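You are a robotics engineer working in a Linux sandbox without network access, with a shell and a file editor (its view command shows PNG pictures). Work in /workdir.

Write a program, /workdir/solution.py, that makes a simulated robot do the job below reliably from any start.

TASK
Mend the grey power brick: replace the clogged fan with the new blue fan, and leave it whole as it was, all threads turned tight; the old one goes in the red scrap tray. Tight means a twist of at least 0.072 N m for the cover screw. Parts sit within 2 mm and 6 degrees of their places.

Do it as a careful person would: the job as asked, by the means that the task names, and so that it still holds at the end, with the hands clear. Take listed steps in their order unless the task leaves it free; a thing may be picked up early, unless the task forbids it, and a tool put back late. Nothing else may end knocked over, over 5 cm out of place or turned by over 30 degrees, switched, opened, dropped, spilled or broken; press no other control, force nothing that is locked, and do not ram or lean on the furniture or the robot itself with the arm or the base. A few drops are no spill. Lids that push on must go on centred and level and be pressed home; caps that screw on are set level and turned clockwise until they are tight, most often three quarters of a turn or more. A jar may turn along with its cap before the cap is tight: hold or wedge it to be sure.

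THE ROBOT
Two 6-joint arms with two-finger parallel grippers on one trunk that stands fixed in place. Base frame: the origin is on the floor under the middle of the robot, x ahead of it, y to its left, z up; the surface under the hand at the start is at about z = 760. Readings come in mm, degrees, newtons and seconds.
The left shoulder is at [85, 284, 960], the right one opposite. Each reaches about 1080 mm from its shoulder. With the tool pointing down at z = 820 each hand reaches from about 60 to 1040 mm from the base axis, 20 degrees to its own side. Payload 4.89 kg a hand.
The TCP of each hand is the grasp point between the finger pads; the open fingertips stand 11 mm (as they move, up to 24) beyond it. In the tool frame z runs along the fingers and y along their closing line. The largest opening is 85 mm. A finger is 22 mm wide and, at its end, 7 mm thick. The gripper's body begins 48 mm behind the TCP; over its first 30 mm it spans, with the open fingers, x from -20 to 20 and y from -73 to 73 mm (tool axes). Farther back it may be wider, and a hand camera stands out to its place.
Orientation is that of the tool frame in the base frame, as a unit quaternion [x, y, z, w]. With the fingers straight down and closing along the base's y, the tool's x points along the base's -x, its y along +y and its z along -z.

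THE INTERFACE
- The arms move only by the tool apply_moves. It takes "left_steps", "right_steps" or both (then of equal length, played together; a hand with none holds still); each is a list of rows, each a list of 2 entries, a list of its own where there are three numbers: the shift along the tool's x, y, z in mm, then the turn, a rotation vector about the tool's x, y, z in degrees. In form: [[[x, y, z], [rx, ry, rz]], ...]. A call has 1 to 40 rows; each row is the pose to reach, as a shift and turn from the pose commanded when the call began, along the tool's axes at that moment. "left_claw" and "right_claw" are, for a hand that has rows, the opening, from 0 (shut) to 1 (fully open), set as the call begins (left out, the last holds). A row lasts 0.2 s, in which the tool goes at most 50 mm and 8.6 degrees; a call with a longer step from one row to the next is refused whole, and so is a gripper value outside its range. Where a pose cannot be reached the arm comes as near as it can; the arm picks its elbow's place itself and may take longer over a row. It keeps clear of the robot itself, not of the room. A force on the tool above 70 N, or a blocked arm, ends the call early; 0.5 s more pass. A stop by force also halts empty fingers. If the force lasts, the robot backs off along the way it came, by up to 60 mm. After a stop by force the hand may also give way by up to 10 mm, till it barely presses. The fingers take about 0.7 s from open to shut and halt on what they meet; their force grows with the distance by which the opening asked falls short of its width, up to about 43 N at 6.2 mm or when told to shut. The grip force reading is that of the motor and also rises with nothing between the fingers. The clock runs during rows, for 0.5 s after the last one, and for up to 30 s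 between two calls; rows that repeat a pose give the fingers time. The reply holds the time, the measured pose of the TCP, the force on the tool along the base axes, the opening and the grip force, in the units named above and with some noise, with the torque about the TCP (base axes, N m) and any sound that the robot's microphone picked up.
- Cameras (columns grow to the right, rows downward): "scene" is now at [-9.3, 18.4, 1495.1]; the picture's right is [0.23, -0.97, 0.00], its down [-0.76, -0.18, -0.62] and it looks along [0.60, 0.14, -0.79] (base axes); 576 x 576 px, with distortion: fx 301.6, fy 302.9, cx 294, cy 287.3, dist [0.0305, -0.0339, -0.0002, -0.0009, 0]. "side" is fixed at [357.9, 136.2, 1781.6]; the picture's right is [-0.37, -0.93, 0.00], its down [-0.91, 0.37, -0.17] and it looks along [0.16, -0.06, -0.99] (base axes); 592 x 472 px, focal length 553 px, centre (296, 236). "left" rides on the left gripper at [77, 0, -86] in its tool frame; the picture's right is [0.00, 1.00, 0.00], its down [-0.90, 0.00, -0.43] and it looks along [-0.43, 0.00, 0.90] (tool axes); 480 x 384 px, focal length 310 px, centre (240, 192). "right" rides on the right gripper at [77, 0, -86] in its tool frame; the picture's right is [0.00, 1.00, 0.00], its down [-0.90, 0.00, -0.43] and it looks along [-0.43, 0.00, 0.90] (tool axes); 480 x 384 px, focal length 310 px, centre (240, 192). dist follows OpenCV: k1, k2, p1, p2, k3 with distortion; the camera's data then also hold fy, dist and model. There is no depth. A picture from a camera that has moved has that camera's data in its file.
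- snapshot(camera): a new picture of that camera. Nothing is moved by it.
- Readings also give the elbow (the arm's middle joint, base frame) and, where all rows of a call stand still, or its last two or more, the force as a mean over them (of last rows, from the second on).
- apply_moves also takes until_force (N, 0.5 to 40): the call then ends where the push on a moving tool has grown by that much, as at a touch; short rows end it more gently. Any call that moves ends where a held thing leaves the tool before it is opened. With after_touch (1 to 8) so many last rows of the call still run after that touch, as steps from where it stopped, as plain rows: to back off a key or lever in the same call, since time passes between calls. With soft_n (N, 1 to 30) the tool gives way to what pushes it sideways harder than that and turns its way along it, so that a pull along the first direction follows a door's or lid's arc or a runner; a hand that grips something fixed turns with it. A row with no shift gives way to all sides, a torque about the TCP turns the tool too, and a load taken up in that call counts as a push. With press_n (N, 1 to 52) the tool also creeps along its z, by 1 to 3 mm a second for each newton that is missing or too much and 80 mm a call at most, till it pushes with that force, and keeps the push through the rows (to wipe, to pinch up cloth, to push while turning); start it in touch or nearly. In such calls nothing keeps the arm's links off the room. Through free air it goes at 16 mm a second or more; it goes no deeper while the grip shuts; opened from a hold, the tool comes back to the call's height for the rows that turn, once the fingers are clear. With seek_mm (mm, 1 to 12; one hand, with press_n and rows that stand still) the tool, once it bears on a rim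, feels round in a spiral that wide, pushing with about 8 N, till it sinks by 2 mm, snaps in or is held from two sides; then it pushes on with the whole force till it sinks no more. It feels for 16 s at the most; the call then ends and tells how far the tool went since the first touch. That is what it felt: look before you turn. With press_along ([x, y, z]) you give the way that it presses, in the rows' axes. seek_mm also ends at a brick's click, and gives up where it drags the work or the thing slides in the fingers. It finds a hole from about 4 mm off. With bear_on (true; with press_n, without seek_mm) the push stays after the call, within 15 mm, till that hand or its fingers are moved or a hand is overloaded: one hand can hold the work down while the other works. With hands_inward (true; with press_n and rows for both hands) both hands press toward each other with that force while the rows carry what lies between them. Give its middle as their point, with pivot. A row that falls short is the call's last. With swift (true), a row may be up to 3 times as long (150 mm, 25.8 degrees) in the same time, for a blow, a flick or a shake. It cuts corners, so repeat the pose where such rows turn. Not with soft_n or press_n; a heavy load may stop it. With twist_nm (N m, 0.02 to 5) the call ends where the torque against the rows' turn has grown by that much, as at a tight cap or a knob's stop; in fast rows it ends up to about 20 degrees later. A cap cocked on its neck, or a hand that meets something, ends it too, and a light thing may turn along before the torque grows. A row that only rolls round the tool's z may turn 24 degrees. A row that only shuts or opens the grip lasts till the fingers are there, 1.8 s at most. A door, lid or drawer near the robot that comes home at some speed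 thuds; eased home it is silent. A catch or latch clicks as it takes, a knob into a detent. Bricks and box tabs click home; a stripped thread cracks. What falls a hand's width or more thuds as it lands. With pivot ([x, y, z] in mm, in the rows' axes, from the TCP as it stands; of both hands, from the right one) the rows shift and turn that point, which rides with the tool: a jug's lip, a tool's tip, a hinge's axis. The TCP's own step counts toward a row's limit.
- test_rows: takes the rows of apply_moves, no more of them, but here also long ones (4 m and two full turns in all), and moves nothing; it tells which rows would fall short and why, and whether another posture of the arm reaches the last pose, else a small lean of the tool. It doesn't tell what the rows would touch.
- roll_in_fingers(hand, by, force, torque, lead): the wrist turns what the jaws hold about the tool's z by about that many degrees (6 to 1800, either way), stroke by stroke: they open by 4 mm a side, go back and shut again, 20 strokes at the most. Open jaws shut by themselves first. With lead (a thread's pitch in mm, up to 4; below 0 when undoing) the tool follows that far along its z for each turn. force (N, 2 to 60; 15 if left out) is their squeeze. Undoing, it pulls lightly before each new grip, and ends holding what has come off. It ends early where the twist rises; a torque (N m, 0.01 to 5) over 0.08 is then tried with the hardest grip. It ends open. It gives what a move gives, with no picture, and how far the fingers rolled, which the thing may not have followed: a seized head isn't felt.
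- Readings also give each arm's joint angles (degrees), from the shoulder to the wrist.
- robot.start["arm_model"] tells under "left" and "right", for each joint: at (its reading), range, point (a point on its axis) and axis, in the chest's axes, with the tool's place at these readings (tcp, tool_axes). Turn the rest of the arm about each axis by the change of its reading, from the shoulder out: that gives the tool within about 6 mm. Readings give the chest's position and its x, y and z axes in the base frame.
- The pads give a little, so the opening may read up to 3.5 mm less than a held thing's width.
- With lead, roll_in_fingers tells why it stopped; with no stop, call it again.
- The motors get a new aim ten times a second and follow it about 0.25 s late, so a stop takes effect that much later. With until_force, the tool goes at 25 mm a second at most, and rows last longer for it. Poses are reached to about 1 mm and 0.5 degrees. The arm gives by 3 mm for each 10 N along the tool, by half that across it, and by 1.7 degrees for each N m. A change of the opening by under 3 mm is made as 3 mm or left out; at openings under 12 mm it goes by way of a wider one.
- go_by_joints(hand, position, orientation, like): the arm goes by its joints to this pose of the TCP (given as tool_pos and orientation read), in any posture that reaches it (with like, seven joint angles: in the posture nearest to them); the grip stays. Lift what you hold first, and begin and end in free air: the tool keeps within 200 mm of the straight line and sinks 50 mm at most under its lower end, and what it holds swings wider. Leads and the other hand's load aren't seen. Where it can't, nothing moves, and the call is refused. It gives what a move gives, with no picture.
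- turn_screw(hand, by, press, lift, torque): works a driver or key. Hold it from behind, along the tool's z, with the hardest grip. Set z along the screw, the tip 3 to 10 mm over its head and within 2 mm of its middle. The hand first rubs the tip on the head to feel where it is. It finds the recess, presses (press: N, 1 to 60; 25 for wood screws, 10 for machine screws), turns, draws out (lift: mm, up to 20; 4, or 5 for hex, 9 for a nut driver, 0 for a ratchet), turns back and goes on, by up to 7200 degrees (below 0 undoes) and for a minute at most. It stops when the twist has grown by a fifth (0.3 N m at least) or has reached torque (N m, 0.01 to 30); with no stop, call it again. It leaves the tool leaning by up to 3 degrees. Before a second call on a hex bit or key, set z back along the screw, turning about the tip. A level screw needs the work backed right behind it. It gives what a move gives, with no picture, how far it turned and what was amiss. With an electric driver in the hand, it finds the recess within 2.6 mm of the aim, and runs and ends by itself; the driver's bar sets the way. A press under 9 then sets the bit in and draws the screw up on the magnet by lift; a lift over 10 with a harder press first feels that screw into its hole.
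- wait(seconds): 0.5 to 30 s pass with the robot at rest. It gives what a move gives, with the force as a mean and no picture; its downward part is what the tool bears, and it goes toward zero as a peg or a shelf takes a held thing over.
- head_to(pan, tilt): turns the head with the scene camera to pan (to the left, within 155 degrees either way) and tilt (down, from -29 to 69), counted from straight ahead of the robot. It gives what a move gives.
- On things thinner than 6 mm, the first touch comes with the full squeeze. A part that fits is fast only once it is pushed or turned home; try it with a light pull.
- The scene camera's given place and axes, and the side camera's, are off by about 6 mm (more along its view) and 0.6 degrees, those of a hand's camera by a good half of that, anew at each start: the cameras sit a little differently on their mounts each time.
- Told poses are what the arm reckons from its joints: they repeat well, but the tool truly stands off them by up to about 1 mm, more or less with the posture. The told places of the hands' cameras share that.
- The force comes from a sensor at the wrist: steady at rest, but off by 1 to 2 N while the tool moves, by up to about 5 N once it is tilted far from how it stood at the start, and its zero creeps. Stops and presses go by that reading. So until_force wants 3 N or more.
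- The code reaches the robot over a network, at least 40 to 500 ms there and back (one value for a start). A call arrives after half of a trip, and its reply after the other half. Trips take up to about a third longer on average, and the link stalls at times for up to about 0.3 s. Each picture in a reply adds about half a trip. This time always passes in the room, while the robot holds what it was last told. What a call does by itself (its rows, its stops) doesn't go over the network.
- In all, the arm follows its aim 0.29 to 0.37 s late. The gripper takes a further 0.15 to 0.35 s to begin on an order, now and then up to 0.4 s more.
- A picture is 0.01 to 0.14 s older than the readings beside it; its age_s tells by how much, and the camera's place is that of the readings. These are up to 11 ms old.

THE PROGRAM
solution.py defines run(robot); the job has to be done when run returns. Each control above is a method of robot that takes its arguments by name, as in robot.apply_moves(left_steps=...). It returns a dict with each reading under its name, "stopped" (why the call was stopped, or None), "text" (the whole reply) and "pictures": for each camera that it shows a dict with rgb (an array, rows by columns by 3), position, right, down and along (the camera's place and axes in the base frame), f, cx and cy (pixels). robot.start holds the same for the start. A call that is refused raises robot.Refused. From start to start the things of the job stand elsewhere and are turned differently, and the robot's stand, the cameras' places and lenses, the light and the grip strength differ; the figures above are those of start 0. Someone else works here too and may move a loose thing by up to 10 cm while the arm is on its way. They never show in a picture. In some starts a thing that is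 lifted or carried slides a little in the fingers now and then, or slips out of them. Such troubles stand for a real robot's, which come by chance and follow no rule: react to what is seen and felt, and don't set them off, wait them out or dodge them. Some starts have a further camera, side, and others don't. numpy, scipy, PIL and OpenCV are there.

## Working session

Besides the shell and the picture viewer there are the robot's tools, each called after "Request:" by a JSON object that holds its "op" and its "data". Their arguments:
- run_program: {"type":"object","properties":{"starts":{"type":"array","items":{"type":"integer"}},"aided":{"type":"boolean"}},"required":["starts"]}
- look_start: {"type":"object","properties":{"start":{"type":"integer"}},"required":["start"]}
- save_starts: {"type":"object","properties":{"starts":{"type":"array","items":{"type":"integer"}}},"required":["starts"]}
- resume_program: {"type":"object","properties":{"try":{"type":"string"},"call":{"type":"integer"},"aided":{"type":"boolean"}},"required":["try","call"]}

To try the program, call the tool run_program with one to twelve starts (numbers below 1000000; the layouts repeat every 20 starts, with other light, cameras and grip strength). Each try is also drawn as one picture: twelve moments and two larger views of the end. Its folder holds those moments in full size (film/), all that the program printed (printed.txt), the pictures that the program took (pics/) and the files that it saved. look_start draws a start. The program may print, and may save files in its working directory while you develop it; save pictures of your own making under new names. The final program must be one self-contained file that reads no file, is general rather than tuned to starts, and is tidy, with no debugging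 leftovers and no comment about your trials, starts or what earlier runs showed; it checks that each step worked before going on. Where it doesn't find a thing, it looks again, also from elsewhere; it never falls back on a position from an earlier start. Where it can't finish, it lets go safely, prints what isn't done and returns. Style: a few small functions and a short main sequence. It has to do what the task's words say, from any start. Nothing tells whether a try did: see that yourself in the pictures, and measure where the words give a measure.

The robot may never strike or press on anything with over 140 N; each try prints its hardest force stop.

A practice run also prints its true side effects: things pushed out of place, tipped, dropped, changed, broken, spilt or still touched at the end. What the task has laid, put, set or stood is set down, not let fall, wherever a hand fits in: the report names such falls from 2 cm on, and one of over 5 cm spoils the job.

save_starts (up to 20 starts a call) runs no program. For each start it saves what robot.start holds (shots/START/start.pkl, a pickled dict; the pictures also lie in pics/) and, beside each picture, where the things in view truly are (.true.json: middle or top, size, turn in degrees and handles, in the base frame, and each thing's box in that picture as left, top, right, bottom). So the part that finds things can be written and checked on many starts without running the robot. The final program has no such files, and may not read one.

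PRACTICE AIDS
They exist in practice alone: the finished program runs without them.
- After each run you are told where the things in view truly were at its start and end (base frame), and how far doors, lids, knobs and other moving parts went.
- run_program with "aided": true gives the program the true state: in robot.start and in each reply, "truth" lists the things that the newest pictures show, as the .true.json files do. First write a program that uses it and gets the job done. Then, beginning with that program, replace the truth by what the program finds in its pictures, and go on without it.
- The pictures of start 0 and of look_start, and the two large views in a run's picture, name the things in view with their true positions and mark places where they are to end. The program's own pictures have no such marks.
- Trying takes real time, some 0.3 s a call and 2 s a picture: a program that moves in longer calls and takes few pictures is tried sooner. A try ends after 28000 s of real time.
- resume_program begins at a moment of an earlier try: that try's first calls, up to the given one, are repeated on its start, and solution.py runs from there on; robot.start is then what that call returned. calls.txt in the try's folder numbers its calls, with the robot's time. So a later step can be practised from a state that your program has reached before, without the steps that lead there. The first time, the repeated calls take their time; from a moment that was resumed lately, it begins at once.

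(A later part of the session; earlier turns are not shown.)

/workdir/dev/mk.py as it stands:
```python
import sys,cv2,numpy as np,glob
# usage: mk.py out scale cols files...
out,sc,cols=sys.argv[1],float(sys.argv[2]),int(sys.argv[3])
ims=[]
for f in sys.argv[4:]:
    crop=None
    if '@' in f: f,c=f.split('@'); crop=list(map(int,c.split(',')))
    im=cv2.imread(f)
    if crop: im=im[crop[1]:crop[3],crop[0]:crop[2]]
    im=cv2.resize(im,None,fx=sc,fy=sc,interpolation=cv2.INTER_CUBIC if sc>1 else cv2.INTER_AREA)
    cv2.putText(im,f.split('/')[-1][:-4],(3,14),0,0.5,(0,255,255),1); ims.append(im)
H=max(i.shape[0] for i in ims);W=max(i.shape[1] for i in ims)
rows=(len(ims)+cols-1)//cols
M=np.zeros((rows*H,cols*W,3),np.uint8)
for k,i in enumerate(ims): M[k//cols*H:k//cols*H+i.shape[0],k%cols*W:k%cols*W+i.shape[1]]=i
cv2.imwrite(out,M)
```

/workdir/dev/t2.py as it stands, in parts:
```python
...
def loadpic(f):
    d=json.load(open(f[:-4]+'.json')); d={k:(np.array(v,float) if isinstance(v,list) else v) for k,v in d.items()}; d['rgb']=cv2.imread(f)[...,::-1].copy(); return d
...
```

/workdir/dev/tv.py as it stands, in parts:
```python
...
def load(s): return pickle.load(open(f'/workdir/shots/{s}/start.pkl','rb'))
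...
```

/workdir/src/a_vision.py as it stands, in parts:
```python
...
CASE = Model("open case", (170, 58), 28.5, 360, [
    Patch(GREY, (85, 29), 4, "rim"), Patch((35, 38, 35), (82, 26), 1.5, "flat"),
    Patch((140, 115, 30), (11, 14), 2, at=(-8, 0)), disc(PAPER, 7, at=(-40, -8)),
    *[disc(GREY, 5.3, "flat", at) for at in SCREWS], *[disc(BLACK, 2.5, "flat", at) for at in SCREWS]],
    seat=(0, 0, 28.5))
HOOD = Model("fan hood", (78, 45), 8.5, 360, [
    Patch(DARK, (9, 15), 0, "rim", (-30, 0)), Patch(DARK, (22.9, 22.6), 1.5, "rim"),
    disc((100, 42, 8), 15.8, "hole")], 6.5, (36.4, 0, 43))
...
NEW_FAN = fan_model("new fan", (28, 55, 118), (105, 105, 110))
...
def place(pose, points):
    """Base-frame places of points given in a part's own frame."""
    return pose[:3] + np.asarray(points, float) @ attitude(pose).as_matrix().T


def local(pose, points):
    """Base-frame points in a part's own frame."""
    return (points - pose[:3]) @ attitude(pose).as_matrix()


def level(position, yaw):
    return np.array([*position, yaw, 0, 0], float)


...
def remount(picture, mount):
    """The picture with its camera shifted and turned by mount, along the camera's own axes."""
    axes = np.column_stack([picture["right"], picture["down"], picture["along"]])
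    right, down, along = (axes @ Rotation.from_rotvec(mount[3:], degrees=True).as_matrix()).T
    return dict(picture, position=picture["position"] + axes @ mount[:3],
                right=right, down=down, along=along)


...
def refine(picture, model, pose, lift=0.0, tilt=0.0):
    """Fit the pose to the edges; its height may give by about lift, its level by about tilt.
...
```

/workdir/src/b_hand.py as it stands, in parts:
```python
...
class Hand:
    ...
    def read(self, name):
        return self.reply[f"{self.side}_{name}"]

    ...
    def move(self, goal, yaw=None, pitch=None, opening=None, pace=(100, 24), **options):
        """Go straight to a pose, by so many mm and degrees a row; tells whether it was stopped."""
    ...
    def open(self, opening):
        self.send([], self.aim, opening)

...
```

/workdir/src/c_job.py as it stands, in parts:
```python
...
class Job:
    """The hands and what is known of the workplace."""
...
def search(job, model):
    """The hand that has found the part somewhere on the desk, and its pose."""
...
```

```bash
cd /workdir; D=runs/029_start19/pics; python dev/mk.py dev/a.png 0.9 4 $D/{214,220,270,271,279,295,297,304,335,358,365,367}_left.png runs/029_start0/pics/$(ls runs/029_start0/pics | grep png | tail -1) 2>&1 | tail -1; ls $D | grep png | sed -n 22,45p | tr '\n' ' '; awk '$2=="#259",$2=="#265"' runs/029_start19/log.txt | grep mv | cut -c1-150;  awk '$2=="#289",$2=="#319"' runs/029_start19/log.txt | grep mv | cut -c1-150
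```

```text
053_left.png 055_left.png 059_left.png 062_left.png 065_left.png 079_left.png 081_left.png 089_left.png 091_left.png 094_left.png 096_left.png 098_left.png 101_left.png 103_left.png 105_left.png 130_left.png 152_left.png 174_left.png 195_left.png 210_left.png 237_left.png 239_left.png 244_left.png 250_left.png  520.5 #260      mv l 9 {'swift': 1} [354.9, 587.0, 831.2] j7 47.2 F [-0.4, 0.0, -0.1] Tz -0.01 op 45.1 gf 28.9  
 521.5 #261      mv l 1  [354.9, 587.0, 831.2] j7 47.6 F [-0.3, -0.1, 0.1] Tz 0.0 op 45.1 gf 29.8  
 523.0 #262      mv l 2 {'until_force': 8} [355.5, 587.1, 823.2] j7 48.1 F [0.0, -0.7, 0.8] Tz 0.01 op 45.1 gf 29.8  stopped in row 2 (left hand): the
 524.1 #263      mv l 1  [355.0, 586.9, 831.5] j7 47.6 F [-0.3, -0.3, 0.3] Tz 0.02 op 45.1 gf 28.9  
 526.7 #264      mv l 9 {'swift': 1} [389.0, 631.5, 831.3] j7 -42.3 F [-0.7, -0.3, 0.6] Tz 0.0 op 45.1 gf 29.2  
 560.3 #289      mv l 9 {'swift': 1} [355.1, 587.6, 830.3] j7 47.5 F [-0.4, -0.2, 0.5] Tz 0.01 op 45.1 gf 29.4  
 561.3 #290      mv l 1  [355.1, 587.7, 830.3] j7 47.5 F [-0.5, -0.3, 0.4] Tz 0.01 op 45.1 gf 29.6  
 562.6 #291      mv l 2 {'until_force': 8} [355.0, 587.8, 821.4] j7 47.5 F [0.0, -0.2, 0.5] Tz 0.0 op 45.1 gf 29.6  
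 564.4 #292      mv l 9 {'until_force': 4} [355.1, 587.8, 819.1] j7 47.5 F [0.0, -0.3, 1.6] Tz 0.0 op 45.1 gf 29.9  stopped in row 6 (left hand): the 
 566.5 #293      mv l 4 {'left_claw': 0.694} [355.0, 588.0, 873.9] j7 47.8 F [-0.4, -0.3, -0.2] Tz -0.01 op 59.2 gf 0.1  
 568.4 #294      mv l 2 {'left_claw': 0.353} [355.3, 588.0, 838.8] j7 47.5 F [0.1, -0.6, 0.3] Tz 0.01 op 30.4 gf 0.1  
 569.6 #295      mv l 2 {'until_force': 8} [355.1, 588.0, 830.2] j7 47.5 F [-0.1, 0.1, 0.5] Tz 0.03 op 30.4 gf 0.0  
 571.2 #296      mv l 8 {'until_force': 4} [355.5, 588.1, 828.6] j7 47.5 F [-0.5, -0.1, 1.0] Tz 0.01 op 30.4 gf 0.1  stopped in row 5 (left hand): the
 574.5 #297      mv l 8 {'press_n': 22} [355.9, 588.2, 826.5] j7 47.8 F [-2.4, -4.0, 21.9] Tz 0.02 op 33.9 gf 9.6 snap 
 575.9 #298      mv l 3 {'left_claw': 0.353} [355.2, 587.4, 869.4] j7 47.7 F [-0.5, -0.3, 0.6] Tz -0.02 op 29.1 gf 0.0  stopped in row 3 (left hand): 
 577.3 #299      mv l 3 {'swift': 1} [354.6, 587.4, 1050.0] j7 47.6 F [-0.5, -0.1, 0.2] Tz -0.01 op 28.8 gf 0.0  
 579.3 #300      mv l 5 {'swift': 1} [352.4, 842.7, 1048.3] j7 -60.7 F [-0.5, -0.2, 0.1] Tz 0.01 op 28.8 gf 0.0  
 582.0 #301      mv l 5 {'swift': 1, 'left_claw': 1.0} [352.4, 840.9, 846.2] j7 -60.1 F [-0.1, -0.6, 0.6] Tz 0.01 op 85.1 gf 0.1  
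 585.2 #304      mv l 6 {'swift': 1, 'left_claw': 0.847} [311.2, 834.6, 846.0] j7 25.2 F [0.0, -0.2, 0.4] Tz 0.0 op 72.0 gf 0.0  
 588.4 #305      mv l 12 {'until_force': 8} [311.2, 834.7, 790.2] j7 25.0 F [-0.1, 0.0, 0.4] Tz 0.01 op 72.0 gf 0.1  
 590.5 #306      mv l 1 {'left_claw': 0.0} [311.3, 834.6, 790.2] j7 24.9 F [-0.3, 0.0, 0.4] Tz 0.01 op 57.9 gf 30.0  
 592.4 #307      mv l 5  [311.5, 834.3, 838.2] j7 25.1 F [0.1, -0.3, -0.3] Tz 0.0 op 57.9 gf 29.6  
 595.0 #308      mv l 9 {'swift': 1} [389.3, 631.4, 837.7] j7 -42.1 F [0.1, -0.4, 0.0] Tz 0.0 op 57.9 gf 29.7  
 598.4 #311      mv l 9 {'swift': 1} [349.5, 622.2, 837.6] j7 43.1 F [0.4, 0.1, -0.1] Tz 0.0 op 57.9 gf 29.8  
 599.5 #312      mv l 1  [349.5, 622.0, 838.0] j7 43.2 F [0.1, -0.1, -0.2] Tz 0.01 op 57.9 gf 29.7  
 601.1 #313      mv l 4 {'until_force': 8} [349.4, 622.2, 821.9] j7 43.2 F [-0.2, -0.1, -0.4] Tz 0.01 op 57.9 gf 29.9  
 602.4 #314      mv l 9 {'until_force': 4} [349.3, 621.9, 820.3] j7 43.3 F [-0.3, -0.9, -2.5] Tz 0.0 op 57.9 gf 29.9  stopped in row 3 (left hand): th
 603.6 #315      mv l 2  [348.9, 621.4, 839.7] j7 43.2 F [0.1, -0.4, -5.6] Tz 0.0 op 57.9 gf 29.7  
 606.3 #316      mv l 9 {'swift': 1} [391.0, 631.3, 839.6] j7 -41.3 F [-0.1, -0.2, -5.3] Tz 0.0 op 57.9 gf 29.7  
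 608.8 #318      mv l 6  [329.4, 619.8, 1050.4] j7 -49.4 F [0.2, -0.1, -5.5] Tz -0.01 op 57.9 gf 30.0  
```

```bash
cd /workdir; D=runs/029_start19/pics; python dev/mk.py dev/a.png 0.9 4 $D/{250,257,271,279,295,297,304,335,350,358,365,367}_left.png 2>&1 | tail -1; ls runs/029_start19/film | tr '\n' ' '
```

```text
00_0s.png 01_22s.png 02_56s.png 03_80s.png 04_104s.png 05_153s.png 06_195s.png 07_272s.png 08_342s.png 09_422s.png 10_582s.png 11_624s.png 
```

View /workdir/dev/a.png

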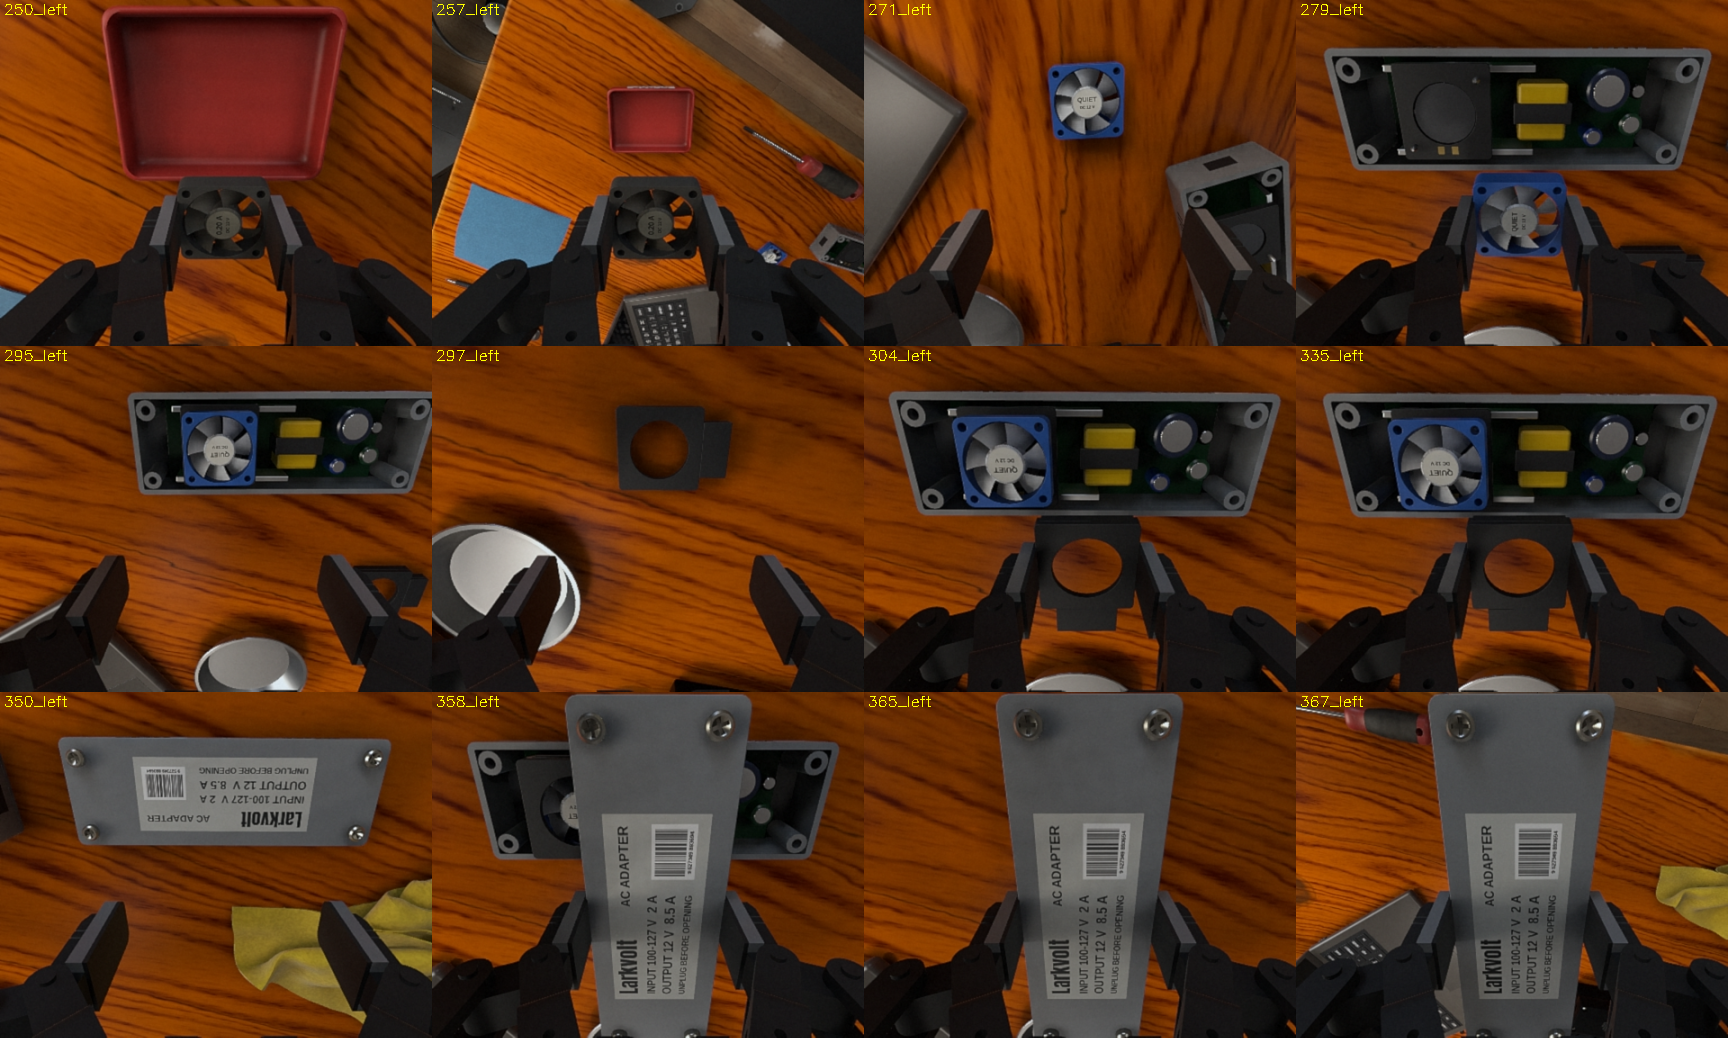

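```bash
cd /workdir; cat > dev/t9.py <<'E'
import sys,re,glob,json,pickle,numpy as np
from scipy.spatial.transform import Rotation as Ro
np.set_printoptions(precision=2,suppress=True,linewidth=160)
for s in (19,1,17):
    D=f'runs/029_start{s}'; st=pickle.load(open(f'shots/{s}/start.pkl','rb')); p=st['pictures']['left']
    A=np.column_stack([p['right'],p['down'],p['along']]); off=A.T@(np.array(st['left_tool_pos'])-p['position'])
    mv=[(float(l.split()[0]),np.array(eval(re.search(r'\[[^\]]*\]',l.split('}')[-1]).group())),'swift' in l,l.split()[4]) for l in open(D+'/log.txt') if 'mv l' in l]
    out=[]
    for f in sorted(glob.glob(D+'/pics/*_left.json'))[1:]:
        d=json.load(open(f)); A=np.column_stack([d['right'],d['down'],d['along']]); t=np.array(d['position'])+A@off
        k=min(mv,key=lambda m:np.linalg.norm(m[1]-t)); out.append(t-k[1])
    out=np.array(out); print(s,len(out),'rms',out.std(0),'max',abs(out).max(0)); print(np.linalg.norm(out,axis=1)[-30:])
E
python dev/t9.py; cat runs/029_start19/pics/304_left.json | head -c 500; echo; awk '$2=="#232",$2=="#235"' runs/029_start19/log.txt | grep mv | cut -c1-150
```

```text
19 70 rms [0.32 0.37 0.2 ] max [0.96 1.04 0.61]
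[0.36 0.74 0.28 0.27 0.22 0.35 0.38 0.41 0.67 0.69 0.23 0.44 0.56 0.39 0.34 0.38 0.3  0.28 0.59 0.6  0.41 0.36 0.39 0.38 0.55 0.48 0.39 0.4  0.46 0.45]
1 28 rms [0.38 0.34 0.18] max [0.8  1.16 0.68]
[0.54 0.83 0.27 0.5  0.66 0.4  1.23 0.52 0.74 1.41 0.89 0.8  0.85 0.6  0.68 0.37 0.46 0.55 0.49 0.43 0.28 0.33 0.32 0.31 0.19 0.27 0.42 0.56]
17 39 rms [0.21 0.28 0.29] max [0.64 1.19 0.98]
[0.7  0.67 0.5  0.48 0.6  0.26 0.46 0.65 1.53 0.39 0.49 0.24 0.37 0.26 0.59 0.16 0.82 0.5  0.29 0.58 0.16 0.46 0.31 0.98 0.28 0.3  0.3  0.32 0.18 0.38]
{"position": [314.7, 618.2, 917.7], "right": [-0.1898, 0.9818, 0.0005], "down": [0.8865, 0.1712, 0.43], "along": [0.4221, 0.0821, -0.9029], "f": 310.0, "cx": 240.0, "cy": 192.0, "age_s": 0.045}
 476.6 #232      mv l 5  [436.1, 495.5, 831.6] j7 -37.8 F [-0.2, -0.6, 0.2] Tz 0.0 op 40.0 gf 29.6  
 478.2 #233      mv l 4  [388.9, 633.8, 832.6] j7 -42.3 F [0.4, -0.5, 0.0] Tz 0.0 op 40.0 gf 29.5  
```

```bash
cd /workdir; cat > dev/e3.py <<'E'
def run(robot):
    job=Job(robot); h=job.hands[0]; np.set_printoptions(precision=2,suppress=True,linewidth=200)
    p0=h.position+[0,0,-60]
    for goal,yaw,pace in ((p0,0,(100,24)),(p0+[40,40,0],90,(40,12)),(p0,0,(40,12)),(p0+[0,0,-14],0,(5,8)),(p0+[1,0,-14],0,(1,8))):
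        h.move(goal,yaw,pace=pace); out=[[*(h.position-goal),h.yaw-yaw]]
        for i in range(4):
            h.reply=robot.wait(seconds=0.5); out.append([*(h.position-goal),h.yaw-yaw])
        print(' '.join(str(np.array(o)) for o in out))
E
cat src/a_vision.py src/b_hand.py src/c_job.py dev/e3.py > solution.py
```

```text
(no output)
```

Request:
{"op": "run_program", "data": {"starts": [19], "aided": true}}

```text
start 19: the program ran to its end; ended at 33 s after 25 calls; force stops 0; side effects: none; picture: runs/030_start19/film.png
truly, at the start (base frame, mm): grey power brick middle [361.0, 653.0, 777.0], turned -81.0 degrees; new blue fan middle [435.0, 496.0, 765.0], turned 174.0 degrees; brick cover middle [361.0, 653.0, 797.0], turned -81.0 degrees; cover screw middle [329.0, 724.0, 799.0], turned -81.0 degrees; scrap top [337.0, 194.0, 764.0], turned -59.0 degrees; yellow cloth middle [397.0, 986.0, 774.0], its own corners [[409.0, 1057.0, 761.0], [358.0, 990.0, 761.0], [393.0, 858.0, 761.0], [481.0, 1055.0, 761.0]], 26% lying open; red scrap tray middle [337.0, 194.0, 771.0], turned -59.0 degrees; cleaning cloth middle [633.0, 98.0, 761.0], its own corners [[544.0, 170.0, 761.0], [561.0, 13.0, 761.0], [718.0, 28.0, 761.0], [701.0, 184.0, 761.0]], 100% lying open; pen middle [765.0, 100.0, 765.0], turned -82.0 degrees; laptop power button middle [627.0, 349.0, 769.0], slid to -0.0 (shut 0.0, open 2.0)
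truly, at the end (base frame, mm): grey power brick middle [361.0, 653.0, 777.0], turned -81.0 degrees; new blue fan middle [435.0, 496.0, 765.0], turned 174.0 degrees; brick cover middle [361.0, 653.0, 797.0], turned -81.0 degrees; cover screw middle [329.0, 724.0, 799.0], turned -81.0 degrees; scrap top [337.0, 194.0, 764.0], turned -59.0 degrees; yellow cloth middle [397.0, 986.0, 774.0], its own corners [[409.0, 1057.0, 761.0], [358.0, 990.0, 761.0], [393.0, 858.0, 761.0], [481.0, 1055.0, 761.0]], 26% lying open; red scrap tray middle [337.0, 194.0, 771.0], turned -59.0 degrees; cleaning cloth middle [633.0, 98.0, 761.0], its own corners [[544.0, 170.0, 761.0], [561.0, 13.0, 761.0], [718.0, 28.0, 761.0], [701.0, 184.0, 761.0]], 100% lying open; pen middle [765.0, 100.0, 765.0], turned -82.0 degrees; laptop power button middle [627.0, 349.0, 769.0], slid to -0.0 (shut 0.0, open 2.0)
truly, parts that move: laptop power button slides from 0 (shut) to 2 (open) mm: -0 at the start, -0 to -0 on the way, -0 at the end
[-0.3  0.2 -0.1  0. ] [-0.3  0.3 -0.2  0. ] [-0.3  0.3 -0.2  0. ] [-0.3  0.3 -0.2  0. ] [-0.3  0.3 -0.2  0. ]
[-0.4 -0.2  0.   0. ] [-0.6  -0.1   0.   -0.08] [-0.6  -0.1   0.   -0.08] [-0.6  -0.1   0.   -0.08] [-0.6  -0.1   0.   -0.08]
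[ 0.1  -0.2   0.3   0.23] [ 0.2  -0.2   0.2   0.34] [ 0.1  -0.2   0.3   0.34] [ 0.2  -0.2   0.3   0.34] [ 0.2  -0.2   0.3   0.34]
[ 0.   -0.1   0.1  -0.23] [ 0.   -0.1   0.2  -0.23] [ 0.   -0.1   0.1  -0.23] [ 0.   -0.1   0.2  -0.23] [ 0.   -0.1   0.2  -0.23]
[-0.3   0.6   0.3  -0.23] [-0.3   0.6   0.3  -0.23] [-0.3   0.6   0.3  -0.23] [-0.3   0.6   0.3  -0.23] [-0.3   0.6   0.3  -0.23]
```

```bash
cd /workdir; cat > dev/t10.py <<'E'
import sys; sys.path.insert(0,'dev')
from t2 import loadpic,P
import pickle,json
exec(open('src/a_vision.py').read()+open('src/b_hand.py').read()+open('src/c_job.py').read())
np.set_printoptions(precision=2,suppress=True,linewidth=160)
D='runs/029_start19'; m=pickle.load(open(D+'/state_close_up.pkl','rb'))['_mounts'][0]; print(m)
st=pickle.load(open('shots/19/start.pkl','rb')); p=st['pictures']['left']
A=np.column_stack([p['right'],p['down'],p['along']]); off=A.T@(np.array(st['left_tool_pos'])-p['position'])
import re
td=[eval(re.search(r'\[[^\]]*\]',l.split('}')[-1]).group())+[float(l.split('j7')[1].split()[0])] for l in open(D+'/log.txt') if 'mv l' in l and 'force on the tool changed' in l and 520<float(l.split()[0])<566]
for n,t in zip((304,312,319,327,335),td):
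    p0=loadpic(f'{D}/pics/{n}_left.png'); p=remount(p0,m)
    A=np.column_stack([p0['right'],p0['down'],p0['along']]); tcp=p0['position']+A@off; yaw=np.degrees(np.arctan2(-p0['right'][0],p0['right'][1]))
    a,c=refine(p,CASE,level([348.65,623.65,789.5],-79.4),lift=3); b,f=refine(p,NEW_FAN,level(place(c,(35.5,0,11.5)),c[3]),lift=3)
    e,h=refine(p,HOOD,level(tcp-[0,0,14.5],yaw+180),lift=3,tilt=3); hold=local(level(tcp,yaw),h[:3])
    at=place(level(t[:3],100.6),hold)
    print(n,f'fan {b:.2f}',local(c,f[:3]),f'{f[3]-c[3]:.2f}',f'hood {e:.2f}',hold,h[3:]-[yaw+180,0,0],'touch',local(level(f[:3],c[3]),at),t[3])
E
python dev/t10.py; grep "#298 " runs/029_start19/log.txt | cut -c120-260
```

```text
[-4.06  4.27 -1.7   0.14  0.31  0.08]
304 fan 0.71 [35.33  0.04 10.63] 0.37 hood 0.73 [  0.32  -0.58 -14.51] [ 0.1  -0.84 -0.16] touch [1.5  0.54 8.38] 48.1
312 fan 0.69 [35.41  0.24 10.22] 0.54 hood 0.74 [  0.42  -0.61 -14.59] [ 0.08 -0.77 -0.04] touch [ 2.19 -0.25  8.68] 47.6
319 fan 0.80 [35.36  0.21 10.42] 0.50 hood 0.75 [  0.43  -0.52 -14.5 ] [ 0.04 -0.64 -0.13] touch [ 1.78 -0.9   8.71] 47.3
327 fan 0.72 [35.15  0.33 10.21] 0.10 hood 0.71 [  0.31  -0.48 -14.35] [ 0.01 -0.69 -0.54] touch [ 0.99 -1.    8.7 ] 47.3
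335 fan 0.77 [35.21  0.34 10.28] 0.10 hood 0.75 [  0.36  -0.55 -14.46] [ 0.   -0.87 -0.03] touch [0.95 0.14 4.57] 47.5
 stopped in row 3 (left hand): the held thing left the tool; the commanded pose is now the measured one
```

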